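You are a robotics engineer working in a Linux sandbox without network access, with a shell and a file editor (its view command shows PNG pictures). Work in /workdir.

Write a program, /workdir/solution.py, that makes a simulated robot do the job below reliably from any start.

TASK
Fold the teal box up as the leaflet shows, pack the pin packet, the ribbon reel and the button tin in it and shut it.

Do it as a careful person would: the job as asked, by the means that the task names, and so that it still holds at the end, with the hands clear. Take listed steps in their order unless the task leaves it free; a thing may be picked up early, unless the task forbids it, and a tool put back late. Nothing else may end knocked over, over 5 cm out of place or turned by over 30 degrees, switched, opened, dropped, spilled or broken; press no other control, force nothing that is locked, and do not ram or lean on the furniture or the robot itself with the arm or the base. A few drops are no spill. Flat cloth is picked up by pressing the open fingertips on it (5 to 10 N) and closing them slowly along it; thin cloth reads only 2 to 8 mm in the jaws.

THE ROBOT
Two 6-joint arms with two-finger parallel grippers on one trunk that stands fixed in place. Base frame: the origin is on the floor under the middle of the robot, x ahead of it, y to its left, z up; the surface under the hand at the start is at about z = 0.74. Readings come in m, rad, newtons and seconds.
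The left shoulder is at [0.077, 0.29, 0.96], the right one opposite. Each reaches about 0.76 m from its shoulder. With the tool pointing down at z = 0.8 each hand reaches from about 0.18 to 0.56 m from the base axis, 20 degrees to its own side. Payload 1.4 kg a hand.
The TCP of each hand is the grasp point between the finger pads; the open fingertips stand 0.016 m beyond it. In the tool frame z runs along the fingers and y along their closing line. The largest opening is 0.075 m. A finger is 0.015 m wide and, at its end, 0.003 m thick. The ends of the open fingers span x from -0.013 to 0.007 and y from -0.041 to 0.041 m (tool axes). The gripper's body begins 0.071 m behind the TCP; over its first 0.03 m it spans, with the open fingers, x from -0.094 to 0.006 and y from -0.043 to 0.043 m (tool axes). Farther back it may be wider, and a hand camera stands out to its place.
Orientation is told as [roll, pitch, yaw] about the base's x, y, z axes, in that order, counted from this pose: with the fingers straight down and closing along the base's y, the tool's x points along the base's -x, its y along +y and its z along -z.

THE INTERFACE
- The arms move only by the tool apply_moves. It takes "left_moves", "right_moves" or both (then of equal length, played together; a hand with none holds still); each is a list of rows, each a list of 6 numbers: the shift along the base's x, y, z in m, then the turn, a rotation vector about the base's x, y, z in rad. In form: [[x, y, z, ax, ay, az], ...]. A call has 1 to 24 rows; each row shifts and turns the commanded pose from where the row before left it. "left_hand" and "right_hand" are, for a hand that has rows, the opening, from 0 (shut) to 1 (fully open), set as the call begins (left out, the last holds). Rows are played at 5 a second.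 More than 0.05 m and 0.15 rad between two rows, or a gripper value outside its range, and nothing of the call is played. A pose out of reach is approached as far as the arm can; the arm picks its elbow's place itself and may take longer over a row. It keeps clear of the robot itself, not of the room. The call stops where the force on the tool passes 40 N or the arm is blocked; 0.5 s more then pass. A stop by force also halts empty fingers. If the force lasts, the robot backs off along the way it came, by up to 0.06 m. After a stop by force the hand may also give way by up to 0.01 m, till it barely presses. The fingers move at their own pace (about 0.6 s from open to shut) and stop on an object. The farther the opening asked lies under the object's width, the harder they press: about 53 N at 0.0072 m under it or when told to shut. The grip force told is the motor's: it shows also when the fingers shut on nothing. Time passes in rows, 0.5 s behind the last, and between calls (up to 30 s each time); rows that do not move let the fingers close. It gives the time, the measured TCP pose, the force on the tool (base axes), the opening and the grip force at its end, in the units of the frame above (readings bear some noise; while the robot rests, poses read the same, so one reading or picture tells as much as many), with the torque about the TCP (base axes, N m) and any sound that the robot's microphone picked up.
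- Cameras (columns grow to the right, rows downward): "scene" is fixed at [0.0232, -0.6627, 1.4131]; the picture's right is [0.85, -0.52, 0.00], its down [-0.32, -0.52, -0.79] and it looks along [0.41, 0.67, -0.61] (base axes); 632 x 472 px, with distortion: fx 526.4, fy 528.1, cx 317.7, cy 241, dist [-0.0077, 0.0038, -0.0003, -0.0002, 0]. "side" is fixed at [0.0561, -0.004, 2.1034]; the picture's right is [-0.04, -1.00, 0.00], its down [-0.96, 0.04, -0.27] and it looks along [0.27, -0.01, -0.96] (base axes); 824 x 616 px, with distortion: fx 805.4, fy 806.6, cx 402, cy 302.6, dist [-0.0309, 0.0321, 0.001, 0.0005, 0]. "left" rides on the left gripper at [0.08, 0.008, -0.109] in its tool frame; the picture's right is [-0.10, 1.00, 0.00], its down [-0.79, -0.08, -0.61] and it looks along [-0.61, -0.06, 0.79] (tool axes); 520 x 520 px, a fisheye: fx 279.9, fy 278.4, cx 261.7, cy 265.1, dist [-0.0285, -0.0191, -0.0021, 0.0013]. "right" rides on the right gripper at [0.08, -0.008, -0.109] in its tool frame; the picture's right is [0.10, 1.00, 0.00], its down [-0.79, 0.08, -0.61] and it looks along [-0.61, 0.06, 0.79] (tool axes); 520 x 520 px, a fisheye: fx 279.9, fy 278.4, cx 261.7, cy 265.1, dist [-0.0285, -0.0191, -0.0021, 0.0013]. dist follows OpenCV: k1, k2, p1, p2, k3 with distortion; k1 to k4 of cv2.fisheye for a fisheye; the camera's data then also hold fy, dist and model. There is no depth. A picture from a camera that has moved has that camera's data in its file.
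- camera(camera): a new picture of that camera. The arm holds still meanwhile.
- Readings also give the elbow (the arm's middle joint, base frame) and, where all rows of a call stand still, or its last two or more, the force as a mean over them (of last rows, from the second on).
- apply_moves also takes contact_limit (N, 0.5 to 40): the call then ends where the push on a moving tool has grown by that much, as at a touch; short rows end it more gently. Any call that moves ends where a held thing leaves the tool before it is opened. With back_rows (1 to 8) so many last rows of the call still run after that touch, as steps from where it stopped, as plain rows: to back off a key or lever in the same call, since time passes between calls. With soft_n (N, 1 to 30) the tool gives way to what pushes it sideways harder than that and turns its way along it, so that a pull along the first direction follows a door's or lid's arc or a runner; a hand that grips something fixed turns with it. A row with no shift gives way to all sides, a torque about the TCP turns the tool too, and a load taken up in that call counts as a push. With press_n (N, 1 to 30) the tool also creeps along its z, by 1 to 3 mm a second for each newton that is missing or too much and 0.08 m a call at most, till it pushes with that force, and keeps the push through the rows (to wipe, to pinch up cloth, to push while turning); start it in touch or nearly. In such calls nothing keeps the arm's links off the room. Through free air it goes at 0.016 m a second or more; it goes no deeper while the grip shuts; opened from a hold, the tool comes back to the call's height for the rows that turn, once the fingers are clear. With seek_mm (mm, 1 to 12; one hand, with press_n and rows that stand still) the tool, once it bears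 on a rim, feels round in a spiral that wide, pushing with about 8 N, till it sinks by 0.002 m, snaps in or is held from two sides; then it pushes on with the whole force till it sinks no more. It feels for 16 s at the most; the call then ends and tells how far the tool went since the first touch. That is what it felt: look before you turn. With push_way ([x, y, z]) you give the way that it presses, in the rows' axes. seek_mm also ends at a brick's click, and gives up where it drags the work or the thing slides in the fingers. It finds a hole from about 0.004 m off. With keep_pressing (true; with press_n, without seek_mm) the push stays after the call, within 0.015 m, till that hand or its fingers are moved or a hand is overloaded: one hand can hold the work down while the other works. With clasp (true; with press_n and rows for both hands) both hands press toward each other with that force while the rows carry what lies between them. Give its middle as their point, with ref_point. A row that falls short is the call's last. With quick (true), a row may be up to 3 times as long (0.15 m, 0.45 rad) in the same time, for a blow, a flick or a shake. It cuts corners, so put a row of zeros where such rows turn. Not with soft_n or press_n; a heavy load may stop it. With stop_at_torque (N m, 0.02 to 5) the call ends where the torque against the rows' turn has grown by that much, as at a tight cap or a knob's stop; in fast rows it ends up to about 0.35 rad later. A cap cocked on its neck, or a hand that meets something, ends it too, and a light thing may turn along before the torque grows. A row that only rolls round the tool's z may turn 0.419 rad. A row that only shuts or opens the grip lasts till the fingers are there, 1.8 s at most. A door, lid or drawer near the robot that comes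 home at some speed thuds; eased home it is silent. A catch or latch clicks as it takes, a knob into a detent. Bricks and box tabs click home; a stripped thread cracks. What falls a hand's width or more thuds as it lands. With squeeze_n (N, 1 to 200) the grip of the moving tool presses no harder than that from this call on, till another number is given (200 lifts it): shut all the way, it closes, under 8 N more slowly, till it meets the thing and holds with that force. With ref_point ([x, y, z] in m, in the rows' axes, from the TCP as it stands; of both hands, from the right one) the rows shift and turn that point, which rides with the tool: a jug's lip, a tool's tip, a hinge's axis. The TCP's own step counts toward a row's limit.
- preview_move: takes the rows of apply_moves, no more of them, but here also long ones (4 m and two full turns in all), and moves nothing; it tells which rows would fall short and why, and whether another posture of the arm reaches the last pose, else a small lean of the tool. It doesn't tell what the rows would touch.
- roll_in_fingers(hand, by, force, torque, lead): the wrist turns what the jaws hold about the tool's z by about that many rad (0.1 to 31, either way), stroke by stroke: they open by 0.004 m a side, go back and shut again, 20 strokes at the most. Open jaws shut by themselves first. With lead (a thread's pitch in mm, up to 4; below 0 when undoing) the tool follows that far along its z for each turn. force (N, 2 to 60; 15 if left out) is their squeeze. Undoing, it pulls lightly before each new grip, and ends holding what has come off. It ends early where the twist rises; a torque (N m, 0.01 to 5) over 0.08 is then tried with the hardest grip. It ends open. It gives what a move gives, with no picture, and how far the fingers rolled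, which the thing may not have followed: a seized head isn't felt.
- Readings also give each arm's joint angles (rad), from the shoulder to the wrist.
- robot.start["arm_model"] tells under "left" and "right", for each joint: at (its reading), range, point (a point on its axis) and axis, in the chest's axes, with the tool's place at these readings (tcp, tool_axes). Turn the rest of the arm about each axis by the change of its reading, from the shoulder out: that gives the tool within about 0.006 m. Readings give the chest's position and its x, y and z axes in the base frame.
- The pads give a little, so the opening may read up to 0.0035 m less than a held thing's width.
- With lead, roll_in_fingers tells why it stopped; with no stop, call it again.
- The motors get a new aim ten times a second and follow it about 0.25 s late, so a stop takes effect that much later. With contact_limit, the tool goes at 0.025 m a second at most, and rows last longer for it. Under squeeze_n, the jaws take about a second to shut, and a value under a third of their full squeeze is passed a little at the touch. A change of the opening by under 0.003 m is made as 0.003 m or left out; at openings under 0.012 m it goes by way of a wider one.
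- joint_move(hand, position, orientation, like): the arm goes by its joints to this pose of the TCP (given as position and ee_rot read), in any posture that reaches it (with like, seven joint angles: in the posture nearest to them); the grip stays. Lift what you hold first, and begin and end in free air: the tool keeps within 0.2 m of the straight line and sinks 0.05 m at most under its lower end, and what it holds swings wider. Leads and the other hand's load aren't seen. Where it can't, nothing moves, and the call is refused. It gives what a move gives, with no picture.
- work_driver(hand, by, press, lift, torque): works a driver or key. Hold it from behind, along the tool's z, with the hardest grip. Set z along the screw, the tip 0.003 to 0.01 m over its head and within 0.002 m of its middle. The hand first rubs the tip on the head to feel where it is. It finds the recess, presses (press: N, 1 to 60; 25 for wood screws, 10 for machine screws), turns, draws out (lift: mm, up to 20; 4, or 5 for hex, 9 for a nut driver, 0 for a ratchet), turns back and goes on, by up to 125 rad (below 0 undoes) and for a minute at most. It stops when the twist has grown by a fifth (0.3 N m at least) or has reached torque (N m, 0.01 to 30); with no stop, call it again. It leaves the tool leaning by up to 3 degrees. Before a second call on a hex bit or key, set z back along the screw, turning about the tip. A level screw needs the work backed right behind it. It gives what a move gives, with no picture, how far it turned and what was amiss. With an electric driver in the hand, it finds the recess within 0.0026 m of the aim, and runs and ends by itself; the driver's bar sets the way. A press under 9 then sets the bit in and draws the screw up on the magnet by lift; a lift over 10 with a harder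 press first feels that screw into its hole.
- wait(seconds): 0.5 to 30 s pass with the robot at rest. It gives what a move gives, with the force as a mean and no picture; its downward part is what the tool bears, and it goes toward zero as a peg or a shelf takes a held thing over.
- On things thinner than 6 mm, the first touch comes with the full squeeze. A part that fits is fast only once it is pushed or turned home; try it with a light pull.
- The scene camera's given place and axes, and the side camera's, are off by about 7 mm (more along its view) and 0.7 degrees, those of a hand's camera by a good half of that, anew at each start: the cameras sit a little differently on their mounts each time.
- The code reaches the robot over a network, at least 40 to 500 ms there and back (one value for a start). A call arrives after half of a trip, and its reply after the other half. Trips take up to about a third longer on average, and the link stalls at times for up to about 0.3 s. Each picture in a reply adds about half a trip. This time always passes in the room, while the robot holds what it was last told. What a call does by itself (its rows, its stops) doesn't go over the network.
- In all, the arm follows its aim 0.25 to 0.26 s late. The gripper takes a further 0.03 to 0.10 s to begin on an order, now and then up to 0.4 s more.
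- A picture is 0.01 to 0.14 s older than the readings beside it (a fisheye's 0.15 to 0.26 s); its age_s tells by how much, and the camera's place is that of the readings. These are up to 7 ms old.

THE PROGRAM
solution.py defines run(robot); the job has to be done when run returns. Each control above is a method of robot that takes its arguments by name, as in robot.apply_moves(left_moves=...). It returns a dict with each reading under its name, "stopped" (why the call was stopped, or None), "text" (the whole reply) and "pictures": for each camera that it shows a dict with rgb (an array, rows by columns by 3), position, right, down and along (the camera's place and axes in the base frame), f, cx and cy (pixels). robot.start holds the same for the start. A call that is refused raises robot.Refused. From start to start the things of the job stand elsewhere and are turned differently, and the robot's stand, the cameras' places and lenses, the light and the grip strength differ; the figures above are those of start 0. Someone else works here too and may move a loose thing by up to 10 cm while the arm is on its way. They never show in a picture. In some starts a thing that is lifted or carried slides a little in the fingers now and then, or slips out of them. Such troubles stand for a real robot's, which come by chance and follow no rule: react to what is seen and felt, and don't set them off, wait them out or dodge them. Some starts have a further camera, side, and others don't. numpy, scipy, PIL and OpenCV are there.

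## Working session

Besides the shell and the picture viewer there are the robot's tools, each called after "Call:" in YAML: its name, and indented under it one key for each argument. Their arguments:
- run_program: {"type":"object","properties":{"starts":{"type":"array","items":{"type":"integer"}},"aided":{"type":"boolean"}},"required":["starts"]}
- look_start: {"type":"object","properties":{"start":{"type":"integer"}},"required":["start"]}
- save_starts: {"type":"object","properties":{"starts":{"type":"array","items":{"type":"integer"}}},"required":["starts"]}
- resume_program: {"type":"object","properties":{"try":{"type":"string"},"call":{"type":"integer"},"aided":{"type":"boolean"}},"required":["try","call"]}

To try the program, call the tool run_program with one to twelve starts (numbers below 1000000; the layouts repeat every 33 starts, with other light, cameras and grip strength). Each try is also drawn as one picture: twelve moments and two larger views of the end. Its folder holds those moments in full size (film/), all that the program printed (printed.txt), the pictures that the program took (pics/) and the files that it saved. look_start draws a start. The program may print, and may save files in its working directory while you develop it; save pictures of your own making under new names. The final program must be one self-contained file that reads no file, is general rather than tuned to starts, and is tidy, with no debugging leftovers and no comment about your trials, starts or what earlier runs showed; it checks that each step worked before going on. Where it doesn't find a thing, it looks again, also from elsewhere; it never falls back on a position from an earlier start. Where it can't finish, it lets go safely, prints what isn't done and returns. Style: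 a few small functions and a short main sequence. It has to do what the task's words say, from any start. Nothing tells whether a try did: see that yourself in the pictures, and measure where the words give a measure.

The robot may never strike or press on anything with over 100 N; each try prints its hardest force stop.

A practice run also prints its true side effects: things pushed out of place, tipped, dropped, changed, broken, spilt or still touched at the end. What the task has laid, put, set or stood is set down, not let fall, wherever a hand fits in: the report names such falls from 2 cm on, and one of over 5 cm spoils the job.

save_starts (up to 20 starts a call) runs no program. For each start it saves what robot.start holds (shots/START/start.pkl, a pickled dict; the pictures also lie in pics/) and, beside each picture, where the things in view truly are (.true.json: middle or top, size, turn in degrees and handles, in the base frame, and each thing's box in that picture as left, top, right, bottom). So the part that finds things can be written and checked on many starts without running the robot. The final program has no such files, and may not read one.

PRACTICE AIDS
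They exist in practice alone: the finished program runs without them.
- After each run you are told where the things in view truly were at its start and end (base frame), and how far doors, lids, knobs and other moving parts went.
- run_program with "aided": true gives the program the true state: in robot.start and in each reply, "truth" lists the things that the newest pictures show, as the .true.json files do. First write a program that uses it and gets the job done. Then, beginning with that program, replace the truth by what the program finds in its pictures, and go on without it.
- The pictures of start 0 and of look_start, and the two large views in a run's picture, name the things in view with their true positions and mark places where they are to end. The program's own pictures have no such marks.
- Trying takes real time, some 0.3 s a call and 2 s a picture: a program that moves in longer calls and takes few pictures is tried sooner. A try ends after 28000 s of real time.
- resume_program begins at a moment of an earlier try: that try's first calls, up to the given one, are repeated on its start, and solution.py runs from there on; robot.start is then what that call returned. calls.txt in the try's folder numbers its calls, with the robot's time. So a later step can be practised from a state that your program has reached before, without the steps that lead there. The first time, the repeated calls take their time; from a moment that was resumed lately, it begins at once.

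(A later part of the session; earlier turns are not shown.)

Call:
run_program:
  starts: [243,244,245,246,247,248,249,250,251,252,253,254]
  aided: false

```text
start 243: the program ran to its end; ended at 1237 s after 626 calls; force stops 0; side effects: none; picture: runs/098_start243/film.png
truly, at the start (base frame, m): teal box middle [0.448, -0.177, 0.741], turned -171.0 degrees; pin packet middle [0.322, 0.143, 0.756], turned 108.0 degrees; teal box inside top [0.449, -0.179, 0.743], turned -171.0 degrees; ribbon reel middle [0.393, 0.167, 0.756], turned -75.0 degrees; button tin middle [0.469, 0.178, 0.756], turned 97.0 degrees; goods tray middle [0.394, 0.162, 0.745], turned 105.0 degrees; teal box right front ear middle [0.331, -0.094, 0.741], turned to -0.0 degrees (shut 90.0, open 0.0); teal box right side middle [0.347, -0.193, 0.741], turned to 0.0 degrees (shut 90.0, open 0.0); teal box inner wall middle [0.425, -0.031, 0.741], turned to 0.0 degrees (shut 90.0, open 0.0); teal box front wall middle [0.433, -0.08, 0.741], turned to -0.0 degrees (shut 90.0, open 0.0); teal box wall top middle [0.429, -0.056, 0.741], turned to -0.0 degrees (shut 90.0, open 0.0); teal box right back ear middle [0.362, -0.29, 0.741], turned to 0.0 degrees (shut 90.0, open 0.0); teal box back wall middle [0.464, -0.274, 0.741], turned to -0.0 degrees (shut 90.0, open 0.0); teal box left front ear middle [0.534, -0.062, 0.741], turned to -0.0 degrees (shut 90.0, open 0.0); teal box left side middle [0.55, -0.161, 0.741], turned to 0.0 degrees (shut 90.0, open 0.0); teal box right lid wing middle [0.387, -0.384, 0.741], turned to 0.0 degrees (shut 90.0, open 0.0)
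truly, at the end (base frame, m): teal box middle [0.401, -0.173, 0.741], turned -179.0 degrees; pin packet middle [0.362, -0.185, 0.753], turned 91.0 degrees; teal box inside top [0.401, -0.175, 0.743], turned -179.0 degrees; ribbon reel middle [0.429, -0.207, 0.753], turned 136.0 degrees; button tin middle [0.429, -0.152, 0.753], turned 133.0 degrees; teal box right back ear middle [0.345, -0.248, 0.763], turned to 89.3 degrees (shut 90.0, open 0.0); teal box back wall middle [0.402, -0.251, 0.763], turned to 87.3 degrees (shut 90.0, open 0.0); teal box right lid wing middle [0.327, -0.18, 0.765], turned to 97.3 degrees (shut 90.0, open 0.0); teal box right side middle [0.32, -0.175, 0.763], turned to 89.7 degrees (shut 90.0, open 0.0); teal box lid middle [0.401, -0.181, 0.781], turned to 95.4 degrees (shut 90.0, open 0.0); teal box left back ear middle [0.46, -0.246, 0.763], turned to 89.3 degrees (shut 90.0, open 0.0); goods tray middle [0.392, 0.164, 0.745], turned 105.0 degrees; yellow t-shirt middle [0.591, 0.407, 0.772], its own corners (two of the hem, then the upper outer ends) [[0.587, 0.486, 0.741], [0.595, 0.414, 0.741], [0.493, 0.358, 0.741], [0.668, 0.462, 0.741]], the middle of its top edge [0.568, 0.323, 0.745], 20% lying open; teal box left lid wing middle [0.478, -0.177, 0.765], turned to 90.4 degrees (shut 90.0, open 0.0); teal box right front ear middle [0.346, -0.101, 0.763], turned to 89.5 degrees (shut 90.0, open 0.0); teal box left side middle [0.483, -0.172, 0.763], turned to 89.7 degrees (shut 90.0, open 0.0)
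truly, parts that move: teal box right front ear turns from 90 (shut) to 0 (open) degrees: -0 at the start, -9.6 to 151 on the way, 89.5 at the end; teal box right side turns from 90 (shut) to 0 (open) degrees: 0 at the start, 0 to 139 on the way, 89.7 at the end; teal box inner wall turns from 90 (shut) to 0 (open) degrees: 0 at the start, 0 to 110.6 on the way, 97.7 at the end; teal box front wall turns from 90 (shut) to 0 (open) degrees: -0 at the start, -0.1 to 91 on the way, 89.4 at the end; teal box wall top turns from 90 (shut) to 0 (open) degrees: -0 at the start, -0 to 86.1 on the way, 81.3 at the end; teal box right back ear turns from 90 (shut) to 0 (open) degrees: 0 at the start, -9.6 to 146.6 on the way, 89.3 at the end; teal box back wall turns from 90 (shut) to 0 (open) degrees: -0 at the start, -2 to 90.6 on the way, 87.3 at the end; teal box left front ear turns from 90 (shut) to 0 (open) degrees: -0 at the start, -20.6 to 156 on the way, 89.5 at the end
trying again: the button tin is not between the fingers
trying again: the button tin has moved

start 244: the program ran to its end; ended at 1227 s after 570 calls; force stops 0; side effects: none; picture: runs/098_start244/film.png
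truly, at the start (base frame, m): teal box middle [0.429, -0.197, 0.741], turned -156.0 degrees; pin packet middle [0.287, 0.175, 0.756], turned 57.0 degrees; teal box inside top [0.43, -0.199, 0.743], turned -156.0 degrees; ribbon reel middle [0.351, 0.135, 0.756], turned -126.0 degrees; button tin middle [0.407, 0.084, 0.756], turned 46.0 degrees; teal box right front ear middle [0.295, -0.147, 0.741], turned to -0.0 degrees (shut 90.0, open 0.0); teal box front wall middle [0.39, -0.107, 0.741], turned to -0.0 degrees (shut 90.0, open 0.0); teal box right side middle [0.335, -0.239, 0.741], turned to 0.0 degrees (shut 90.0, open 0.0); teal box wall top middle [0.38, -0.084, 0.741], turned to -0.0 degrees (shut 90.0, open 0.0); goods tray middle [0.348, 0.131, 0.745], turned 54.0 degrees; teal box inner wall middle [0.37, -0.062, 0.741], turned to 0.0 degrees (shut 90.0, open 0.0); teal box right back ear middle [0.375, -0.328, 0.741], turned to 0.0 degrees (shut 90.0, open 0.0); teal box left front ear middle [0.483, -0.064, 0.741], turned to -0.0 degrees (shut 90.0, open 0.0); teal box back wall middle [0.469, -0.287, 0.741], turned to -0.0 degrees (shut 90.0, open 0.0); teal box left side middle [0.524, -0.155, 0.741], turned to 0.0 degrees (shut 90.0, open 0.0); teal box left back ear middle [0.563, -0.245, 0.741], turned to 0.0 degrees (shut 90.0, open 0.0)
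truly, at the end (base frame, m): teal box middle [0.407, -0.163, 0.741], turned 177.0 degrees; pin packet middle [0.371, -0.169, 0.753], turned 88.0 degrees; teal box inside top [0.407, -0.165, 0.743], turned 177.0 degrees; ribbon reel middle [0.435, -0.204, 0.753], turned 80.0 degrees; button tin middle [0.436, -0.141, 0.753], turned 36.0 degrees; teal box right back ear middle [0.347, -0.234, 0.763], turned to 89.4 degrees (shut 90.0, open 0.0); teal box back wall middle [0.404, -0.241, 0.763], turned to 87.3 degrees (shut 90.0, open 0.0); teal box right lid wing middle [0.332, -0.165, 0.765], turned to 95.6 degrees (shut 90.0, open 0.0); teal box right side middle [0.326, -0.159, 0.763], turned to 89.7 degrees (shut 90.0, open 0.0); teal box left back ear middle [0.461, -0.24, 0.763], turned to 89.3 degrees (shut 90.0, open 0.0); teal box lid middle [0.407, -0.17, 0.781], turned to 95.4 degrees (shut 90.0, open 0.0); yellow t-shirt middle [0.541, 0.407, 0.772], its own corners (two of the hem, then the upper outer ends) [[0.537, 0.486, 0.741], [0.545, 0.414, 0.741], [0.443, 0.358, 0.741], [0.618, 0.462, 0.741]], the middle of its top edge [0.518, 0.323, 0.745], 20% lying open; goods tray middle [0.348, 0.131, 0.745], turned 54.0 degrees; teal box left lid wing middle [0.484, -0.172, 0.765], turned to 90.0 degrees (shut 90.0, open 0.0); teal box left side middle [0.489, -0.167, 0.763], turned to 89.7 degrees (shut 90.0, open 0.0); teal box right front ear middle [0.357, -0.087, 0.763], turned to 89.5 degrees (shut 90.0, open 0.0)
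truly, parts that move: teal box right front ear turns from 90 (shut) to 0 (open) degrees: -0 at the start, -8.3 to 147.9 on the way, 89.5 at the end; teal box front wall turns from 90 (shut) to 0 (open) degrees: -0 at the start, -0.1 to 91.3 on the way, 89.3 at the end; teal box right side turns from 90 (shut) to 0 (open) degrees: 0 at the start, 0 to 138.3 on the way, 89.7 at the end; teal box wall top turns from 90 (shut) to 0 (open) degrees: -0 at the start, -0 to 88.9 on the way, 86 at the end; teal box inner wall turns from 90 (shut) to 0 (open) degrees: 0 at the start, -0.1 to 108.7 on the way, 93 at the end; teal box right back ear turns from 90 (shut) to 0 (open) degrees: 0 at the start, -8.2 to 146.8 on the way, 89.4 at the end; teal box left front ear turns from 90 (shut) to 0 (open) degrees: -0 at the start, -17.9 to 156 on the way, 89.5 at the end; teal box back wall turns from 90 (shut) to 0 (open) degrees: -0 at the start, -1.3 to 90.6 on the way, 87.3 at the end
trying again: the outer finger has missed the edge

start 245: the program ran to its end; ended at 1146 s after 584 calls; force stops 0; side effects: none; picture: runs/098_start245/film.png
truly, at the start (base frame, m): teal box middle [0.461, -0.164, 0.741], turned -135.0 degrees; pin packet middle [0.5, 0.211, 0.756], turned -47.0 degrees; teal box inside top [0.462, -0.165, 0.743], turned -135.0 degrees; ribbon reel middle [0.446, 0.159, 0.756], turned 130.0 degrees; button tin middle [0.382, 0.117, 0.756], turned -58.0 degrees; goods tray middle [0.443, 0.163, 0.745], turned -50.0 degrees; teal box right front ear middle [0.317, -0.166, 0.741], turned to -0.0 degrees (shut 90.0, open 0.0); teal box wall top middle [0.374, -0.077, 0.741], turned to -0.0 degrees (shut 90.0, open 0.0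); teal box inner wall middle [0.357, -0.059, 0.741], turned to 0.0 degrees (shut 90.0, open 0.0); teal box front wall middle [0.391, -0.095, 0.741], turned to -0.0 degrees (shut 90.0, open 0.0); teal box right side middle [0.387, -0.237, 0.741], turned to 0.0 degrees (shut 90.0, open 0.0); teal box left front ear middle [0.463, -0.021, 0.741], turned to -0.0 degrees (shut 90.0, open 0.0); teal box right back ear middle [0.456, -0.306, 0.741], turned to 0.0 degrees (shut 90.0, open 0.0); teal box left side middle [0.534, -0.092, 0.741], turned to 0.0 degrees (shut 90.0, open 0.0); teal box back wall middle [0.53, -0.234, 0.741], turned to -0.0 degrees (shut 90.0, open 0.0); yellow t-shirt middle [0.591, 0.457, 0.772], its own corners (two of the hem, then the upper outer ends) [[0.587, 0.536, 0.741], [0.595, 0.464, 0.741], [0.493, 0.408, 0.741], [0.668, 0.512, 0.741]], the middle of its top edge [0.568, 0.373, 0.745], 20% lying open
truly, at the end (base frame, m): teal box middle [0.409, -0.166, 0.741], turned -178.0 degrees; pin packet middle [0.373, -0.178, 0.753], turned -88.0 degrees; teal box inside top [0.409, -0.168, 0.743], turned -178.0 degrees; ribbon reel middle [0.44, -0.204, 0.753], turned -18.0 degrees; button tin middle [0.438, -0.141, 0.753], turned -45.0 degrees; teal box right back ear middle [0.355, -0.242, 0.763], turned to 89.4 degrees (shut 90.0, open 0.0); teal box back wall middle [0.412, -0.244, 0.763], turned to 87.3 degrees (shut 90.0, open 0.0); teal box right lid wing middle [0.334, -0.174, 0.765], turned to 95.2 degrees (shut 90.0, open 0.0); teal box right side middle [0.328, -0.169, 0.763], turned to 89.7 degrees (shut 90.0, open 0.0); teal box lid middle [0.409, -0.173, 0.781], turned to 95.4 degrees (shut 90.0, open 0.0); teal box left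 back ear middle [0.469, -0.238, 0.763], turned to 89.3 degrees (shut 90.0, open 0.0); yellow t-shirt middle [0.591, 0.457, 0.772], its own corners (two of the hem, then the upper outer ends) [[0.587, 0.536, 0.741], [0.595, 0.464, 0.741], [0.493, 0.408, 0.741], [0.668, 0.512, 0.741]], the middle of its top edge [0.568, 0.373, 0.745], 20% lying open; teal box left lid wing middle [0.486, -0.168, 0.765], turned to 90.0 degrees (shut 90.0, open 0.0); goods tray middle [0.443, 0.163, 0.745], turned -50.0 degrees; teal box left side middle [0.491, -0.163, 0.763], turned to 89.7 degrees (shut 90.0, open 0.0); teal box wall top middle [0.406, -0.093, 0.785], turned to 80.7 degrees (shut 90.0, open 0.0)
truly, parts that move: teal box right front ear turns from 90 (shut) to 0 (open) degrees: -0 at the start, -4.2 to 151 on the way, 89.5 at the end; teal box wall top turns from 90 (shut) to 0 (open) degrees: -0 at the start, -0 to 91.4 on the way, 80.7 at the end; teal box inner wall turns from 90 (shut) to 0 (open) degrees: 0 at the start, 0 to 108 on the way, 98.2 at the end; teal box front wall turns from 90 (shut) to 0 (open) degrees: -0 at the start, -0.1 to 90.8 on the way, 89.4 at the end; teal box right side turns from 90 (shut) to 0 (open) degrees: 0 at the start, 0 to 136.4 on the way, 89.7 at the end; teal box left front ear turns from 90 (shut) to 0 (open) degrees: -0 at the start, -32.7 to 156 on the way, 89.5 at the end; teal box right back ear turns from 90 (shut) to 0 (open) degrees: 0 at the start, -4.1 to 142.4 on the way, 89.4 at the end; teal box left side turns from 90 (shut) to 0 (open) degrees: 0 at the start, 0 to 147.7 on the way, 89.7 at the end

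start 246: the program ran to its end; ended at 1552 s after 784 calls; force stops 1, the hardest at 40 N; side effects: none; picture: runs/098_start246/film.png
truly, at the start (base frame, m): teal box middle [0.416, -0.252, 0.741], turned -115.0 degrees; pin packet middle [0.25, -0.008, 0.756], turned 87.0 degrees; teal box inside top [0.417, -0.253, 0.743], turned -115.0 degrees; ribbon reel middle [0.326, -0.011, 0.756], turned -96.0 degrees; button tin middle [0.4, -0.028, 0.756], turned 76.0 degrees; goods tray middle [0.325, -0.016, 0.745], turned 84.0 degrees; teal box right front ear middle [0.281, -0.303, 0.741], turned to -0.0 degrees (shut 90.0, open 0.0); teal box right side middle [0.372, -0.345, 0.741], turned to 0.0 degrees (shut 90.0, open 0.0); teal box front wall middle [0.327, -0.21, 0.741], turned to -0.0 degrees (shut 90.0, open 0.0); teal box wall top middle [0.304, -0.2, 0.741], turned to -0.0 degrees (shut 90.0, open 0.0); teal box inner wall middle [0.282, -0.189, 0.741], turned to 0.0 degrees (shut 90.0, open 0.0); teal box left front ear middle [0.369, -0.116, 0.741], turned to -0.0 degrees (shut 90.0, open 0.0); teal box right back ear middle [0.46, -0.387, 0.741], turned to 0.0 degrees (shut 90.0, open 0.0); teal box back wall middle [0.505, -0.294, 0.741], turned to -0.0 degrees (shut 90.0, open 0.0); teal box left side middle [0.46, -0.159, 0.741], turned to 0.0 degrees (shut 90.0, open 0.0); teal box left back ear middle [0.548, -0.2, 0.741], turned to 0.0 degrees (shut 90.0, open 0.0)
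truly, at the end (base frame, m): teal box middle [0.424, -0.231, 0.741], turned 171.0 degrees; pin packet middle [0.387, -0.232, 0.753], turned 82.0 degrees; teal box inside top [0.423, -0.232, 0.743], turned 171.0 degrees; ribbon reel middle [0.449, -0.272, 0.753], turned -143.0 degrees; button tin middle [0.453, -0.211, 0.753], turned 34.0 degrees; teal box right back ear middle [0.356, -0.295, 0.763], turned to 89.3 degrees (shut 90.0, open 0.0); teal box back wall middle [0.412, -0.307, 0.763], turned to 87.3 degrees (shut 90.0, open 0.0); teal box right lid wing middle [0.348, -0.224, 0.765], turned to 95.7 degrees (shut 90.0, open 0.0); teal box right side middle [0.343, -0.219, 0.763], turned to 89.7 degrees (shut 90.0, open 0.0); teal box lid middle [0.423, -0.238, 0.781], turned to 95.4 degrees (shut 90.0, open 0.0); teal box left back ear middle [0.469, -0.312, 0.763], turned to 89.3 degrees (shut 90.0, open 0.0); yellow t-shirt middle [0.541, 0.307, 0.772], its own corners (two of the hem, then the upper outer ends) [[0.537, 0.386, 0.741], [0.545, 0.314, 0.741], [0.443, 0.258, 0.741], [0.618, 0.362, 0.741]], the middle of its top edge [0.518, 0.223, 0.745], 20% lying open; teal box right front ear middle [0.381, -0.15, 0.763], turned to 89.5 degrees (shut 90.0, open 0.0); teal box left lid wing middle [0.499, -0.247, 0.765], turned to 90.6 degrees (shut 90.0, open 0.0); teal box wall top middle [0.435, -0.158, 0.785], turned to 79.4 degrees (shut 90.0, open 0.0); teal box left side middle [0.504, -0.243, 0.763], turned to 89.7 degrees (shut 90.0, open 0.0)
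truly, parts that move: teal box right front ear turns from 90 (shut) to 0 (open) degrees: -0 at the start, -5.9 to 150.7 on the way, 89.5 at the end; teal box right side turns from 90 (shut) to 0 (open) degrees: 0 at the start, 0 to 137.2 on the way, 89.7 at the end; teal box front wall turns from 90 (shut) to 0 (open) degrees: -0 at the start, -0.1 to 91.7 on the way, 89.4 at the end; teal box wall top turns from 90 (shut) to 0 (open) degrees: -0 at the start, -0 to 91.7 on the way, 79.4 at the end; teal box inner wall turns from 90 (shut) to 0 (open) degrees: 0 at the start, 0 to 111.7 on the way, 99.5 at the end; teal box left front ear turns from 90 (shut) to 0 (open) degrees: -0 at the start, -13.1 to 156.1 on the way, 89.6 at the end; teal box right back ear turns from 90 (shut) to 0 (open) degrees: 0 at the start, -5.9 to 133.6 on the way, 89.3 at the end; teal box back wall turns from 90 (shut) to 0 (open) degrees: -0 at the start, -1.7 to 90.6 on the way, 87.3 at the end
trying again: a move was cut short: stopped in row 8 (right hand): the force on the tool passed its limit at 40 N (the readings are from after the stop); the commanded pose is now the measured one
trying again: a finger has come down on something
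trying again: the button tin has moved

start 247: the program ran to its end; ended at 1188 s after 621 calls; force stops 0; side effects: none; picture: runs/098_start247/film.png
truly, at the start (base frame, m): teal box middle [0.433, -0.272, 0.741], turned -168.0 degrees; pin packet middle [0.34, -0.002, 0.756], turned 171.0 degrees; teal box inside top [0.434, -0.273, 0.743], turned -168.0 degrees; ribbon reel middle [0.351, 0.073, 0.756], turned -12.0 degrees; button tin middle [0.376, 0.145, 0.756], turned 160.0 degrees; teal box right front ear middle [0.312, -0.194, 0.741], turned to -0.0 degrees (shut 90.0, open 0.0); teal box front wall middle [0.414, -0.175, 0.741], turned to -0.0 degrees (shut 90.0, open 0.0); teal box wall top middle [0.409, -0.151, 0.741], turned to -0.0 degrees (shut 90.0, open 0.0); teal box right side middle [0.332, -0.292, 0.741], turned to 0.0 degrees (shut 90.0, open 0.0); teal box inner wall middle [0.404, -0.127, 0.741], turned to 0.0 degrees (shut 90.0, open 0.0); teal box left front ear middle [0.514, -0.152, 0.741], turned to -0.0 degrees (shut 90.0, open 0.0); teal box right back ear middle [0.353, -0.388, 0.741], turned to 0.0 degrees (shut 90.0, open 0.0); teal box left side middle [0.535, -0.251, 0.741], turned to 0.0 degrees (shut 90.0, open 0.0); teal box back wall middle [0.453, -0.368, 0.741], turned to -0.0 degrees (shut 90.0, open 0.0); teal box left back ear middle [0.554, -0.346, 0.741], turned to 0.0 degrees (shut 90.0, open 0.0); goods tray middle [0.356, 0.072, 0.745], turned 168.0 degrees
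truly, at the end (base frame, m): teal box middle [0.413, -0.2, 0.741], turned 173.0 degrees; pin packet middle [0.376, -0.207, 0.753], turned -96.0 degrees; teal box inside top [0.413, -0.202, 0.743], turned 173.0 degrees; ribbon reel middle [0.443, -0.238, 0.753], turned -61.0 degrees; button tin middle [0.442, -0.183, 0.753], turned 163.0 degrees; teal box right back ear middle [0.348, -0.266, 0.763], turned to 89.5 degrees (shut 90.0, open 0.0); teal box back wall middle [0.404, -0.277, 0.763], turned to 87.3 degrees (shut 90.0, open 0.0); teal box right lid wing middle [0.338, -0.196, 0.765], turned to 96.6 degrees (shut 90.0, open 0.0); teal box right side middle [0.332, -0.19, 0.763], turned to 89.7 degrees (shut 90.0, open 0.0); teal box left back ear middle [0.462, -0.279, 0.763], turned to 89.3 degrees (shut 90.0, open 0.0); teal box lid middle [0.413, -0.207, 0.781], turned to 95.4 degrees (shut 90.0, open 0.0); yellow t-shirt middle [0.541, 0.307, 0.772], its own corners (two of the hem, then the upper outer ends) [[0.537, 0.386, 0.741], [0.545, 0.314, 0.741], [0.443, 0.258, 0.741], [0.618, 0.362, 0.741]], the middle of its top edge [0.518, 0.223, 0.745], 20% lying open; teal box left lid wing middle [0.489, -0.214, 0.765], turned to 89.9 degrees (shut 90.0, open 0.0); teal box left side middle [0.494, -0.209, 0.763], turned to 89.7 degrees (shut 90.0, open 0.0); teal box right front ear middle [0.368, -0.121, 0.763], turned to 89.5 degrees (shut 90.0, open 0.0); teal box wall top middle [0.422, -0.127, 0.785], turned to 82.5 degrees (shut 90.0, open 0.0)
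truly, parts that move: teal box right front ear turns from 90 (shut) to 0 (open) degrees: -0 at the start, -7.6 to 152.4 on the way, 89.5 at the end; teal box front wall turns from 90 (shut) to 0 (open) degrees: -0 at the start, -0.1 to 91 on the way, 89.4 at the end; teal box wall top turns from 90 (shut) to 0 (open) degrees: -0 at the start, -0 to 87.7 on the way, 82.5 at the end; teal box right side turns from 90 (shut) to 0 (open) degrees: 0 at the start, 0 to 139.8 on the way, 89.7 at the end; teal box inner wall turns from 90 (shut) to 0 (open) degrees: 0 at the start, 0 to 112.2 on the way, 96.5 at the end; teal box left front ear turns from 90 (shut) to 0 (open) degrees: -0 at the start, -19.3 to 156 on the way, 89.5 at the end; teal box right back ear turns from 90 (shut) to 0 (open) degrees: 0 at the start, -7.9 to 149.8 on the way, 89.5 at the end; teal box left side turns from 90 (shut) to 0 (open) degrees: 0 at the start, 0 to 142.8 on the way, 89.7 at the end
trying again: the outer finger has missed the edge

start 248: the program ran to its end; ended at 1422 s after 738 calls; force stops 0; side effects: none; picture: runs/098_start248/film.png
truly, at the start (base frame, m): teal box middle [0.517, -0.194, 0.741], turned 163.0 degrees; pin packet middle [0.442, 0.184, 0.756], turned 54.0 degrees; teal box inside top [0.517, -0.196, 0.743], turned 163.0 degrees; ribbon reel middle [0.503, 0.141, 0.756], turned -129.0 degrees; button tin middle [0.557, 0.086, 0.756], turned 43.0 degrees; teal box right side middle [0.419, -0.164, 0.741], turned to 0.0 degrees (shut 90.0, open 0.0); teal box right front ear middle [0.448, -0.068, 0.741], turned to -0.0 degrees (shut 90.0, open 0.0); teal box right back ear middle [0.39, -0.257, 0.741], turned to 0.0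 degrees (shut 90.0, open 0.0); teal box right lid wing middle [0.371, -0.352, 0.741], turned to 0.0 degrees (shut 90.0, open 0.0); teal box front wall middle [0.546, -0.101, 0.741], turned to -0.0 degrees (shut 90.0, open 0.0); teal box back wall middle [0.488, -0.288, 0.741], turned to -0.0 degrees (shut 90.0, open 0.0); teal box wall top middle [0.554, -0.077, 0.741], turned to -0.0 degrees (shut 90.0, open 0.0); teal box inner wall middle [0.561, -0.053, 0.741], turned to 0.0 degrees (shut 90.0, open 0.0); teal box lid middle [0.461, -0.377, 0.741], turned to 0.0 degrees (shut 90.0, open 0.0); goods tray middle [0.5, 0.137, 0.745], turned 51.0 degrees; teal box left side middle [0.616, -0.225, 0.741], turned to 0.0 degrees (shut 90.0, open 0.0)
truly, at the end (base frame, m): teal box middle [0.399, -0.177, 0.741], turned 177.0 degrees; pin packet middle [0.361, -0.183, 0.753], turned -93.0 degrees; teal box inside top [0.399, -0.178, 0.743], turned 177.0 degrees; ribbon reel middle [0.426, -0.215, 0.753], turned 81.0 degrees; button tin middle [0.43, -0.155, 0.753], turned -76.0 degrees; teal box right back ear middle [0.339, -0.248, 0.763], turned to 89.5 degrees (shut 90.0, open 0.0); teal box back wall middle [0.396, -0.254, 0.763], turned to 87.3 degrees (shut 90.0, open 0.0); teal box right lid wing middle [0.324, -0.178, 0.765], turned to 96.7 degrees (shut 90.0, open 0.0); teal box right side middle [0.317, -0.173, 0.763], turned to 89.7 degrees (shut 90.0, open 0.0); teal box left back ear middle [0.453, -0.253, 0.763], turned to 89.4 degrees (shut 90.0, open 0.0); teal box lid middle [0.399, -0.184, 0.781], turned to 95.4 degrees (shut 90.0, open 0.0); teal box left lid wing middle [0.476, -0.185, 0.765], turned to 90.0 degrees (shut 90.0, open 0.0); teal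 box right front ear middle [0.348, -0.101, 0.763], turned to 89.5 degrees (shut 90.0, open 0.0); teal box left side middle [0.481, -0.18, 0.763], turned to 89.7 degrees (shut 90.0, open 0.0); teal box wall top middle [0.402, -0.103, 0.785], turned to 84.2 degrees (shut 90.0, open 0.0); teal box lid flap middle [0.402, -0.112, 0.761], turned to 84.2 degrees (shut 90.0, open 0.0)
truly, parts that move: teal box right side turns from 90 (shut) to 0 (open) degrees: 0 at the start, 0 to 138.3 on the way, 89.7 at the end; teal box right front ear turns from 90 (shut) to 0 (open) degrees: -0 at the start, -7.7 to 150 on the way, 89.5 at the end; teal box right back ear turns from 90 (shut) to 0 (open) degrees: 0 at the start, -7.6 to 149.6 on the way, 89.5 at the end; teal box right lid wing turns from 90 (shut) to 0 (open) degrees: 0 at the start, 0 to 163 on the way, 96.7 at the end; teal box front wall turns from 90 (shut) to 0 (open) degrees: -0 at the start, -0.1 to 92.2 on the way, 89.3 at the end; teal box back wall turns from 90 (shut) to 0 (open) degrees: -0 at the start, -1.2 to 90.6 on the way, 87.3 at the end; teal box wall top turns from 90 (shut) to 0 (open) degrees: -0 at the start, -0 to 87.9 on the way, 84.2 at the end; teal box inner wall turns from 90 (shut) to 0 (open) degrees: 0 at the start, -0.1 to 118.3 on the way, 94.8 at the end
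trying again: a finger has come down on something

start 249: the program ran to its end; ended at 1378 s after 743 calls; force stops 0; side effects: none; picture: runs/098_start249/film.png
truly, at the start (base frame, m): teal box middle [0.439, -0.1, 0.741], turned -83.0 degrees; pin packet middle [0.424, 0.12, 0.756], turned 171.0 degrees; teal box inside top [0.441, -0.1, 0.743], turned -83.0 degrees; ribbon reel middle [0.434, 0.194, 0.756], turned -12.0 degrees; button tin middle [0.458, 0.267, 0.756], turned 160.0 degrees; teal box inner wall middle [0.293, -0.119, 0.741], turned to 0.0 degrees (shut 90.0, open 0.0); teal box wall top middle [0.317, -0.116, 0.741], turned to -0.0 degrees (shut 90.0, open 0.0); teal box front wall middle [0.342, -0.113, 0.741], turned to -0.0 degrees (shut 90.0, open 0.0); teal box left front ear middle [0.326, -0.011, 0.741], turned to -0.0 degrees (shut 90.0, open 0.0); teal box right front ear middle [0.353, -0.215, 0.741], turned to -0.0 degrees (shut 90.0, open 0.0); teal box left side middle [0.426, 0.002, 0.741], turned to 0.0 degrees (shut 90.0, open 0.0); teal box right side middle [0.453, -0.203, 0.741], turned to 0.0 degrees (shut 90.0, open 0.0); teal box back wall middle [0.537, -0.088, 0.741], turned to -0.0 degrees (shut 90.0, open 0.0); teal box left back ear middle [0.523, 0.014, 0.741], turned to 0.0 degrees (shut 90.0, open 0.0); teal box right back ear middle [0.549, -0.19, 0.741], turned to 0.0 degrees (shut 90.0, open 0.0); yellow t-shirt middle [0.591, 0.457, 0.772], its own corners (two of the hem, then the upper outer ends) [[0.587, 0.536, 0.741], [0.595, 0.464, 0.741], [0.493, 0.408, 0.741], [0.668, 0.512, 0.741]], the middle of its top edge [0.568, 0.373, 0.745], 20% lying open
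truly, at the end (base frame, m): teal box middle [0.409, -0.165, 0.741], turned -178.0 degrees; pin packet middle [0.375, -0.172, 0.753], turned 94.0 degrees; teal box inside top [0.409, -0.167, 0.743], turned -178.0 degrees; ribbon reel middle [0.442, -0.202, 0.753], turned -164.0 degrees; button tin middle [0.435, -0.139, 0.753], turned -5.0 degrees; teal box right back ear middle [0.354, -0.24, 0.763], turned to 89.6 degrees (shut 90.0, open 0.0); teal box back wall middle [0.412, -0.243, 0.763], turned to 87.3 degrees (shut 90.0, open 0.0); teal box right lid wing middle [0.333, -0.173, 0.765], turned to 93.4 degrees (shut 90.0, open 0.0); teal box right side middle [0.328, -0.168, 0.763], turned to 89.7 degrees (shut 90.0, open 0.0); teal box lid middle [0.409, -0.172, 0.781], turned to 95.4 degrees (shut 90.0, open 0.0); teal box left back ear middle [0.469, -0.237, 0.763], turned to 89.5 degrees (shut 90.0, open 0.0); goods tray middle [0.439, 0.193, 0.745], turned 168.0 degrees; yellow t-shirt middle [0.591, 0.457, 0.772], its own corners (two of the hem, then the upper outer ends) [[0.587, 0.536, 0.741], [0.595, 0.464, 0.741], [0.493, 0.408, 0.741], [0.668, 0.512, 0.741]], the middle of its top edge [0.568, 0.373, 0.745], 20% lying open; teal box left lid wing middle [0.486, -0.168, 0.765], turned to 89.8 degrees (shut 90.0, open 0.0); teal box right front ear middle [0.352, -0.094, 0.763], turned to 89.5 degrees (shut 90.0, open 0.0); teal box left side middle [0.491, -0.163, 0.763], turned to 89.7 degrees (shut 90.0, open 0.0)
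truly, parts that move: teal box inner wall turns from 90 (shut) to 0 (open) degrees: 0 at the start, 0 to 111.2 on the way, 99.2 at the end; teal box wall top turns from 90 (shut) to 0 (open) degrees: -0 at the start, -0.1 to 89.5 on the way, 79.7 at the end; teal box front wall turns from 90 (shut) to 0 (open) degrees: -0 at the start, -0.1 to 90.8 on the way, 89.4 at the end; teal box left front ear turns from 90 (shut) to 0 (open) degrees: -0 at the start, -30.3 to 156.2 on the way, 89.5 at the end; teal box right front ear turns from 90 (shut) to 0 (open) degrees: -0 at the start, -5.9 to 148.8 on the way, 89.5 at the end; teal box left side turns from 90 (shut) to 0 (open) degrees: 0 at the start, 0 to 147.2 on the way, 89.7 at the end; teal box right side turns from 90 (shut) to 0 (open) degrees: 0 at the start, 0 to 137.3 on the way, 89.7 at the end; teal box back wall turns from 90 (shut) to 0 (open) degrees: -0 at the start, -0.7 to 90.6 on the way, 87.3 at the end
trying again: the outer finger has missed the edge
trying again: the outer finger has missed the edge
trying again: the outer finger has missed the edge
trying again: the outer finger has missed the edge
trying again: the right side does not stay folded
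trying again: the right hand has no room for a step
trying again: a move was cut short: stopped in row 5 (left hand): the held thing left the tool; the commanded pose is now the measured one

start 250: the program ran to its end; ended at 1205 s after 590 calls; force stops 0; side effects: none; picture: runs/098_start250/film.png
truly, at the start (base frame, m): teal box middle [0.33, -0.127, 0.741], turned 172.0 degrees; pin packet middle [0.487, 0.228, 0.756], turned -93.0 degrees; teal box inside top [0.33, -0.128, 0.743], turned 172.0 degrees; ribbon reel middle [0.412, 0.232, 0.756], turned 84.0 degrees; button tin middle [0.337, 0.249, 0.756], turned -104.0 degrees; teal box right front ear middle [0.242, -0.013, 0.741], turned to -0.0 degrees (shut 90.0, open 0.0); teal box front wall middle [0.344, -0.029, 0.741], turned to -0.0 degrees (shut 90.0, open 0.0); teal box right side middle [0.228, -0.112, 0.741], turned to 0.0 degrees (shut 90.0, open 0.0); teal box wall top middle [0.347, -0.005, 0.741], turned to -0.0 degrees (shut 90.0, open 0.0); teal box inner wall middle [0.351, 0.02, 0.741], turned to 0.0 degrees (shut 90.0, open 0.0); teal box right back ear middle [0.214, -0.209, 0.741], turned to 0.0 degrees (shut 90.0, open 0.0); teal box left front ear middle [0.446, -0.042, 0.741], turned to -0.0 degrees (shut 90.0, open 0.0); teal box back wall middle [0.316, -0.224, 0.741], turned to -0.0 degrees (shut 90.0, open 0.0); teal box left side middle [0.432, -0.141, 0.741], turned to 0.0 degrees (shut 90.0, open 0.0); teal box left back ear middle [0.418, -0.238, 0.741], turned to 0.0 degrees (shut 90.0, open 0.0); teal box right lid wing middle [0.21, -0.306, 0.741], turned to 0.0 degrees (shut 90.0, open 0.0)
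truly, at the end (base frame, m): teal box middle [0.398, -0.179, 0.741], turned -179.0 degrees; pin packet middle [0.36, -0.184, 0.753], turned 92.0 degrees; teal box inside top [0.398, -0.181, 0.743], turned -179.0 degrees; ribbon reel middle [0.43, -0.216, 0.753], turned -73.0 degrees; button tin middle [0.425, -0.149, 0.753], turned 101.0 degrees; teal box right back ear middle [0.342, -0.254, 0.763], turned to 89.3 degrees (shut 90.0, open 0.0); teal box back wall middle [0.399, -0.257, 0.763], turned to 87.3 degrees (shut 90.0, open 0.0); teal box right lid wing middle [0.323, -0.186, 0.765], turned to 96.7 degrees (shut 90.0, open 0.0); teal box right side middle [0.316, -0.181, 0.763], turned to 89.7 degrees (shut 90.0, open 0.0); goods tray middle [0.412, 0.237, 0.745], turned -96.0 degrees; teal box lid middle [0.398, -0.186, 0.781], turned to 95.4 degrees (shut 90.0, open 0.0); teal box left back ear middle [0.457, -0.252, 0.763], turned to 89.3 degrees (shut 90.0, open 0.0); yellow t-shirt middle [0.541, 0.457, 0.772], its own corners (two of the hem, then the upper outer ends) [[0.537, 0.536, 0.741], [0.545, 0.464, 0.741], [0.443, 0.408, 0.741], [0.618, 0.512, 0.741]], the middle of its top edge [0.518, 0.373, 0.745], 20% lying open; teal box left lid wing middle [0.475, -0.183, 0.765], turned to 89.7 degrees (shut 90.0, open 0.0); teal box left side middle [0.479, -0.178, 0.763], turned to 89.7 degrees (shut 90.0, open 0.0); teal box wall top middle [0.396, -0.106, 0.785], turned to 80.5 degrees (shut 90.0, open 0.0)
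truly, parts that move: teal box right front ear turns from 90 (shut) to 0 (open) degrees: -0 at the start, -9.1 to 150 on the way, 89.5 at the end; teal box front wall turns from 90 (shut) to 0 (open) degrees: -0 at the start, -0.1 to 90.8 on the way, 89.4 at the end; teal box right side turns from 90 (shut) to 0 (open) degrees: 0 at the start, 0 to 138.8 on the way, 89.7 at the end; teal box wall top turns from 90 (shut) to 0 (open) degrees: -0 at the start, -0 to 94 on the way, 80.5 at the end; teal box inner wall turns from 90 (shut) to 0 (open) degrees: 0 at the start, 0 to 110.2 on the way, 98.4 at the end; teal box right back ear turns from 90 (shut) to 0 (open) degrees: 0 at the start, -9 to 151.1 on the way, 89.3 at the end; teal box left front ear turns from 90 (shut) to 0 (open) degrees: -0 at the start, -27.8 to 156.2 on the way, 89.5 at the end; teal box back wall turns from 90 (shut) to 0 (open) degrees: -0 at the start, -0.7 to 90.6 on the way, 87.3 at the end
trying again: the outer finger has missed the edge

start 251: the program ran to its end; ended at 1161 s after 603 calls; force stops 0; side effects: none; picture: runs/098_start251/film.png
truly, at the start (base frame, m): teal box middle [0.443, -0.15, 0.741], turned 177.0 degrees; pin packet middle [0.363, 0.129, 0.756], turned 111.0 degrees; teal box inside top [0.443, -0.152, 0.743], turned 177.0 degrees; ribbon reel middle [0.433, 0.157, 0.756], turned -72.0 degrees; button tin middle [0.508, 0.172, 0.756], turned 100.0 degrees; goods tray middle [0.435, 0.153, 0.745], turned 108.0 degrees; teal box right side middle [0.34, -0.145, 0.741], turned to 0.0 degrees (shut 90.0, open 0.0); teal box right front ear middle [0.345, -0.045, 0.741], turned to -0.0 degrees (shut 90.0, open 0.0); teal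 box inner wall middle [0.451, -0.003, 0.741], turned to 0.0 degrees (shut 90.0, open 0.0); teal box right back ear middle [0.335, -0.242, 0.741], turned to 0.0 degrees (shut 90.0, open 0.0); teal box wall top middle [0.449, -0.028, 0.741], turned to -0.0 degrees (shut 90.0, open 0.0); teal box front wall middle [0.448, -0.052, 0.741], turned to -0.0 degrees (shut 90.0, open 0.0); teal box back wall middle [0.437, -0.249, 0.741], turned to -0.0 degrees (shut 90.0, open 0.0); teal box right lid wing middle [0.339, -0.339, 0.741], turned to 0.0 degrees (shut 90.0, open 0.0); teal box left front ear middle [0.551, -0.056, 0.741], turned to -0.0 degrees (shut 90.0, open 0.0); teal box left side middle [0.546, -0.156, 0.741], turned to 0.0 degrees (shut 90.0, open 0.0)
truly, at the end (base frame, m): teal box middle [0.4, -0.179, 0.741], turned 179.0 degrees; pin packet middle [0.363, -0.181, 0.753], turned 90.0 degrees; teal box inside top [0.4, -0.18, 0.743], turned 179.0 degrees; ribbon reel middle [0.428, -0.218, 0.753], turned 135.0 degrees; button tin middle [0.427, -0.155, 0.753], turned -54.0 degrees; teal box right back ear middle [0.341, -0.251, 0.763], turned to 89.5 degrees (shut 90.0, open 0.0); teal box back wall middle [0.398, -0.256, 0.763], turned to 87.3 degrees (shut 90.0, open 0.0); teal box right lid wing middle [0.324, -0.182, 0.765], turned to 94.4 degrees (shut 90.0, open 0.0); teal box right side middle [0.318, -0.177, 0.763], turned to 89.7 degrees (shut 90.0, open 0.0); teal box left back ear middle [0.455, -0.253, 0.763], turned to 89.3 degrees (shut 90.0, open 0.0); teal box lid middle [0.4, -0.186, 0.781], turned to 95.4 degrees (shut 90.0, open 0.0); teal box left lid wing middle [0.477, -0.185, 0.765], turned to 89.7 degrees (shut 90.0, open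 0.0); goods tray middle [0.435, 0.152, 0.745], turned 108.0 degrees; teal box right front ear middle [0.347, -0.104, 0.763], turned to 89.5 degrees (shut 90.0, open 0.0); teal box left side middle [0.481, -0.181, 0.763], turned to 89.7 degrees (shut 90.0, open 0.0); teal box wall top middle [0.402, -0.105, 0.785], turned to 80.5 degrees (shut 90.0, open 0.0)
truly, parts that move: teal box right side turns from 90 (shut) to 0 (open) degrees: 0 at the start, 0 to 141.3 on the way, 89.7 at the end; teal box right front ear turns from 90 (shut) to 0 (open) degrees: -0 at the start, -11 to 145.8 on the way, 89.5 at the end; teal box inner wall turns from 90 (shut) to 0 (open) degrees: 0 at the start, 0 to 113.8 on the way, 98.5 at the end; teal box right back ear turns from 90 (shut) to 0 (open) degrees: 0 at the start, -11.2 to 138.3 on the way, 89.5 at the end; teal box wall top turns from 90 (shut) to 0 (open) degrees: -0 at the start, -0 to 89.7 on the way, 80.5 at the end; teal box front wall turns from 90 (shut) to 0 (open) degrees: -0 at the start, -0.1 to 90.7 on the way, 89.4 at the end; teal box back wall turns from 90 (shut) to 0 (open) degrees: -0 at the start, -2.5 to 90.6 on the way, 87.3 at the end; teal box right lid wing turns from 90 (shut) to 0 (open) degrees: 0 at the start, 0 to 159.4 on the way, 94.4 at the end
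trying again: a pose is out of the left hand's reach

start 252: the program ran to its end; ended at 1148 s after 574 calls; force stops 0; side effects: none; picture: runs/098_start252/film.png
truly, at the start (base frame, m): teal box middle [0.384, -0.256, 0.741], turned -112.0 degrees; pin packet middle [0.484, -0.01, 0.756], turned 175.0 degrees; teal box inside top [0.385, -0.257, 0.743], turned -112.0 degrees; ribbon reel middle [0.49, 0.065, 0.756], turned -8.0 degrees; button tin middle [0.51, 0.139, 0.756], turned 164.0 degrees; teal box front wall middle [0.293, -0.219, 0.741], turned to -0.0 degrees (shut 90.0, open 0.0); teal box left front ear middle [0.33, -0.123, 0.741], turned to -0.0 degrees (shut 90.0, open 0.0); teal box wall top middle [0.27, -0.21, 0.741], turned to -0.0 degrees (shut 90.0, open 0.0); teal box left side middle [0.423, -0.161, 0.741], turned to 0.0 degrees (shut 90.0, open 0.0); teal box inner wall middle [0.247, -0.201, 0.741], turned to 0.0 degrees (shut 90.0, open 0.0); teal box right front ear middle [0.252, -0.314, 0.741], turned to -0.0 degrees (shut 90.0, open 0.0); teal box right side middle [0.345, -0.352, 0.741], turned to 0.0 degrees (shut 90.0, open 0.0); teal box left back ear middle [0.513, -0.198, 0.741], turned to 0.0 degrees (shut 90.0, open 0.0); teal box back wall middle [0.475, -0.293, 0.741], turned to -0.0 degrees (shut 90.0, open 0.0); teal box right back ear middle [0.435, -0.388, 0.741], turned to 0.0 degrees (shut 90.0, open 0.0); teal box lid middle [0.561, -0.328, 0.741], turned to 0.0 degrees (shut 90.0, open 0.0)
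truly, at the end (base frame, m): teal box middle [0.403, -0.199, 0.741], turned 171.0 degrees; pin packet middle [0.36, -0.21, 0.753], turned -98.0 degrees; teal box inside top [0.402, -0.2, 0.743], turned 171.0 degrees; ribbon reel middle [0.419, -0.232, 0.753], turned -153.0 degrees; button tin middle [0.435, -0.18, 0.753], turned 23.0 degrees; teal box right back ear middle [0.335, -0.263, 0.763], turned to 89.5 degrees (shut 90.0, open 0.0); teal box back wall middle [0.391, -0.276, 0.763], turned to 87.3 degrees (shut 90.0, open 0.0); teal box right lid wing middle [0.328, -0.193, 0.765], turned to 96.4 degrees (shut 90.0, open 0.0); teal box left back ear middle [0.448, -0.28, 0.763], turned to 89.6 degrees (shut 90.0, open 0.0); teal box right side middle [0.322, -0.187, 0.763], turned to 89.7 degrees (shut 90.0, open 0.0); teal box lid middle [0.402, -0.206, 0.781], turned to 95.4 degrees (shut 90.0, open 0.0); yellow t-shirt middle [0.541, 0.307, 0.772], its own corners (two of the hem, then the upper outer ends) [[0.537, 0.386, 0.741], [0.545, 0.314, 0.741], [0.443, 0.258, 0.741], [0.618, 0.362, 0.741]], the middle of its top edge [0.518, 0.223, 0.745], 20% lying open; teal box left lid wing middle [0.478, -0.215, 0.765], turned to 89.4 degrees (shut 90.0, open 0.0); teal box left side middle [0.483, -0.211, 0.763], turned to 89.7 degrees (shut 90.0, open 0.0); teal box right front ear middle [0.36, -0.118, 0.763], turned to 89.5 degrees (shut 90.0, open 0.0); teal box wall top middle [0.414, -0.126, 0.785], turned to 80.3 degrees (shut 90.0, open 0.0)
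truly, parts that move: teal box front wall turns from 90 (shut) to 0 (open) degrees: -0 at the start, -0 to 90.8 on the way, 89.4 at the end; teal box left front ear turns from 90 (shut) to 0 (open) degrees: -0 at the start, -23.7 to 155.2 on the way, 89.5 at the end; teal box wall top turns from 90 (shut) to 0 (open) degrees: -0 at the start, -0 to 87.3 on the way, 80.3 at the end; teal box left side turns from 90 (shut) to 0 (open) degrees: 0 at the start, 0 to 146.5 on the way, 89.7 at the end; teal box inner wall turns from 90 (shut) to 0 (open) degrees: 0 at the start, 0 to 108.8 on the way, 98.7 at the end; teal box right front ear turns from 90 (shut) to 0 (open) degrees: -0 at the start, -8 to 150.1 on the way, 89.5 at the end; teal box right side turns from 90 (shut) to 0 (open) degrees: 0 at the start, 0 to 138.2 on the way, 89.7 at the end; teal box left back ear turns from 90 (shut) to 0 (open) degrees: 0 at the start, -24.2 to 156.3 on the way, 89.6 at the end

start 253: the program ran to its end; ended at 1022 s after 527 calls; force stops 0; side effects: none; picture: runs/098_start253/film.png
truly, at the start (base frame, m): teal box middle [0.415, -0.107, 0.741], turned -101.0 degrees; pin packet middle [0.551, 0.129, 0.756], turned 146.0 degrees; teal box inside top [0.416, -0.107, 0.743], turned -101.0 degrees; ribbon reel middle [0.592, 0.192, 0.756], turned -37.0 degrees; button tin middle [0.645, 0.247, 0.756], turned 135.0 degrees; teal box front wall middle [0.318, -0.088, 0.741], turned to -0.0 degrees (shut 90.0, open 0.0); teal box wall top middle [0.294, -0.083, 0.741], turned to -0.0 degrees (shut 90.0, open 0.0); teal box inner wall middle [0.27, -0.079, 0.741], turned to 0.0 degrees (shut 90.0, open 0.0); teal box right front ear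 middle [0.297, -0.189, 0.741], turned to -0.0 degrees (shut 90.0, open 0.0); teal box left front ear middle [0.336, 0.014, 0.741], turned to -0.0 degrees (shut 90.0, open 0.0); teal box right side middle [0.395, -0.208, 0.741], turned to 0.0 degrees (shut 90.0, open 0.0); teal box left side middle [0.434, -0.005, 0.741], turned to 0.0 degrees (shut 90.0, open 0.0); teal box back wall middle [0.511, -0.125, 0.741], turned to -0.0 degrees (shut 90.0, open 0.0); goods tray middle [0.596, 0.189, 0.745], turned 143.0 degrees; teal box right back ear middle [0.491, -0.226, 0.741], turned to 0.0 degrees (shut 90.0, open 0.0); teal box left back ear middle [0.53, -0.024, 0.741], turned to 0.0 degrees (shut 90.0, open 0.0)
truly, at the end (base frame, m): teal box middle [0.399, -0.179, 0.741], turned -179.0 degrees; pin packet middle [0.366, -0.184, 0.753], turned 91.0 degrees; ribbon reel middle [0.432, -0.218, 0.753], turned -164.0 degrees; button tin middle [0.428, -0.158, 0.753], turned 26.0 degrees; teal box right back ear middle [0.343, -0.254, 0.763], turned to 89.5 degrees (shut 90.0, open 0.0); teal box back wall middle [0.4, -0.257, 0.763], turned to 87.3 degrees (shut 90.0, open 0.0); teal box right lid wing middle [0.323, -0.186, 0.765], turned to 93.5 degrees (shut 90.0, open 0.0); teal box right side middle [0.317, -0.181, 0.763], turned to 89.7 degrees (shut 90.0, open 0.0); teal box lid middle [0.399, -0.186, 0.781], turned to 95.4 degrees (shut 90.0, open 0.0); teal box left back ear middle [0.457, -0.252, 0.763], turned to 89.7 degrees (shut 90.0, open 0.0); yellow t-shirt middle [0.591, 0.457, 0.772], its own corners (two of the hem, then the upper outer ends) [[0.587, 0.536, 0.741], [0.595, 0.464, 0.741], [0.493, 0.408, 0.741], [0.668, 0.512, 0.741]], the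 middle of its top edge [0.568, 0.373, 0.745], 20% lying open; teal box right front ear middle [0.343, -0.107, 0.763], turned to 89.5 degrees (shut 90.0, open 0.0); teal box left lid wing middle [0.476, -0.183, 0.765], turned to 89.9 degrees (shut 90.0, open 0.0); teal box left side middle [0.48, -0.178, 0.763], turned to 89.7 degrees (shut 90.0, open 0.0); teal box wall top middle [0.397, -0.106, 0.785], turned to 80.2 degrees (shut 90.0, open 0.0); teal box lid flap middle [0.398, -0.114, 0.761], turned to 84.2 degrees (shut 90.0, open 0.0)
truly, parts that move: teal box front wall turns from 90 (shut) to 0 (open) degrees: -0 at the start, -0 to 91 on the way, 89.4 at the end; teal box wall top turns from 90 (shut) to 0 (open) degrees: -0 at the start, -0 to 93.3 on the way, 80.2 at the end; teal box inner wall turns from 90 (shut) to 0 (open) degrees: 0 at the start, 0 to 108.2 on the way, 98.7 at the end; teal box right front ear turns from 90 (shut) to 0 (open) degrees: -0 at the start, -9.2 to 151.4 on the way, 89.5 at the end; teal box left front ear turns from 90 (shut) to 0 (open) degrees: -0 at the start, -12 to 155.6 on the way, 89.5 at the end; teal box right side turns from 90 (shut) to 0 (open) degrees: 0 at the start, 0 to 140.5 on the way, 89.7 at the end; teal box left side turns from 90 (shut) to 0 (open) degrees: 0 at the start, 0 to 140.1 on the way, 89.7 at the end; teal box back wall turns from 90 (shut) to 0 (open) degrees: -0 at the start, -1.3 to 90.6 on the way, 87.3 at the end

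start 254: the program ran to its end; ended at 1234 s after 600 calls; force stops 0; side effects: none; picture: runs/098_start254/film.png
truly, at the start (base frame, m): teal box middle [0.401, -0.087, 0.741], turned -178.0 degrees; pin packet middle [0.408, 0.245, 0.756], turned -76.0 degrees; teal box inside top [0.401, -0.088, 0.743], turned -178.0 degrees; ribbon reel middle [0.336, 0.226, 0.756], turned 101.0 degrees; button tin middle [0.259, 0.22, 0.756], turned -87.0 degrees; teal box right side middle [0.298, -0.09, 0.741], turned to 0.0 degrees (shut 90.0, open 0.0); teal box right front ear middle [0.295, 0.01, 0.741], turned to -0.0 degrees (shut 90.0, open 0.0); goods tray middle [0.335, 0.231, 0.745], turned -79.0 degrees; teal box right back ear middle [0.301, -0.187, 0.741], turned to 0.0 degrees (shut 90.0, open 0.0); teal box front wall middle [0.398, 0.012, 0.741], turned to -0.0 degrees (shut 90.0, open 0.0); teal box wall top middle [0.397, 0.036, 0.741], turned to -0.0 degrees (shut 90.0, open 0.0); teal box inner wall middle [0.396, 0.061, 0.741], turned to 0.0 degrees (shut 90.0, open 0.0); teal box back wall middle [0.404, -0.185, 0.741], turned to -0.0 degrees (shut 90.0, open 0.0); teal box right lid wing middle [0.313, -0.283, 0.741], turned to 0.0 degrees (shut 90.0, open 0.0); teal box left side middle [0.504, -0.083, 0.741], turned to 0.0 degrees (shut 90.0, open 0.0); teal box left front ear middle [0.501, 0.017, 0.741], turned to -0.0 degrees (shut 90.0, open 0.0)
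truly, at the end (base frame, m): teal box middle [0.4, -0.17, 0.741], turned 179.0 degrees; pin packet middle [0.364, -0.182, 0.753], turned -91.0 degrees; teal box inside top [0.4, -0.171, 0.743], turned 179.0 degrees; ribbon reel middle [0.425, -0.206, 0.753], turned -54.0 degrees; button tin middle [0.424, -0.138, 0.753], turned 82.0 degrees; teal box right back ear middle [0.341, -0.242, 0.763], turned to 89.5 degrees (shut 90.0, open 0.0); goods tray middle [0.335, 0.231, 0.745], turned -79.0 degrees; teal box back wall middle [0.398, -0.247, 0.763], turned to 87.2 degrees (shut 90.0, open 0.0); teal box right lid wing middle [0.324, -0.173, 0.765], turned to 92.6 degrees (shut 90.0, open 0.0); teal box right side middle [0.318, -0.168, 0.763], turned to 89.7 degrees (shut 90.0, open 0.0); teal box left back ear middle [0.455, -0.244, 0.763], turned to 89.3 degrees (shut 90.0, open 0.0); teal box lid middle [0.4, -0.177, 0.781], turned to 95.4 degrees (shut 90.0, open 0.0); yellow t-shirt middle [0.541, 0.507, 0.772], its own corners (two of the hem, then the upper outer ends) [[0.537, 0.586, 0.741], [0.545, 0.514, 0.741], [0.443, 0.458, 0.741], [0.618, 0.562, 0.741]], the middle of its top edge [0.518, 0.423, 0.745], 20% lying open; teal box left lid wing middle [0.477, -0.177, 0.765], turned to 90.0 degrees (shut 90.0, open 0.0); teal box right front ear middle [0.347, -0.095, 0.763], turned to 89.5 degrees (shut 90.0, open 0.0); teal box left side middle [0.481, -0.172, 0.763], turned to 89.7 degrees (shut 90.0, open 0.0)
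truly, parts that move: teal box right side turns from 90 (shut) to 0 (open) degrees: 0 at the start, 0 to 139.5 on the way, 89.7 at the end; teal box right front ear turns from 90 (shut) to 0 (open) degrees: -0 at the start, -10.6 to 147.9 on the way, 89.5 at the end; teal box right back ear turns from 90 (shut) to 0 (open) degrees: 0 at the start, -10.6 to 138.2 on the way, 89.5 at the end; teal box front wall turns from 90 (shut) to 0 (open) degrees: -0 at the start, -0.1 to 90.8 on the way, 89.4 at the end; teal box wall top turns from 90 (shut) to 0 (open) degrees: -0 at the start, -0 to 85.5 on the way, 80.2 at the end; teal box inner wall turns from 90 (shut) to 0 (open) degrees: 0 at the start, 0 to 110.4 on the way, 98.8 at the end; teal box back wall turns from 90 (shut) to 0 (open) degrees: -0 at the start, -3 to 90.6 on the way, 87.2 at the end; teal box right lid wing turns from 90 (shut) to 0 (open) degrees: 0 at the start, 0 to 156.1 on the way, 92.6 at the end
```

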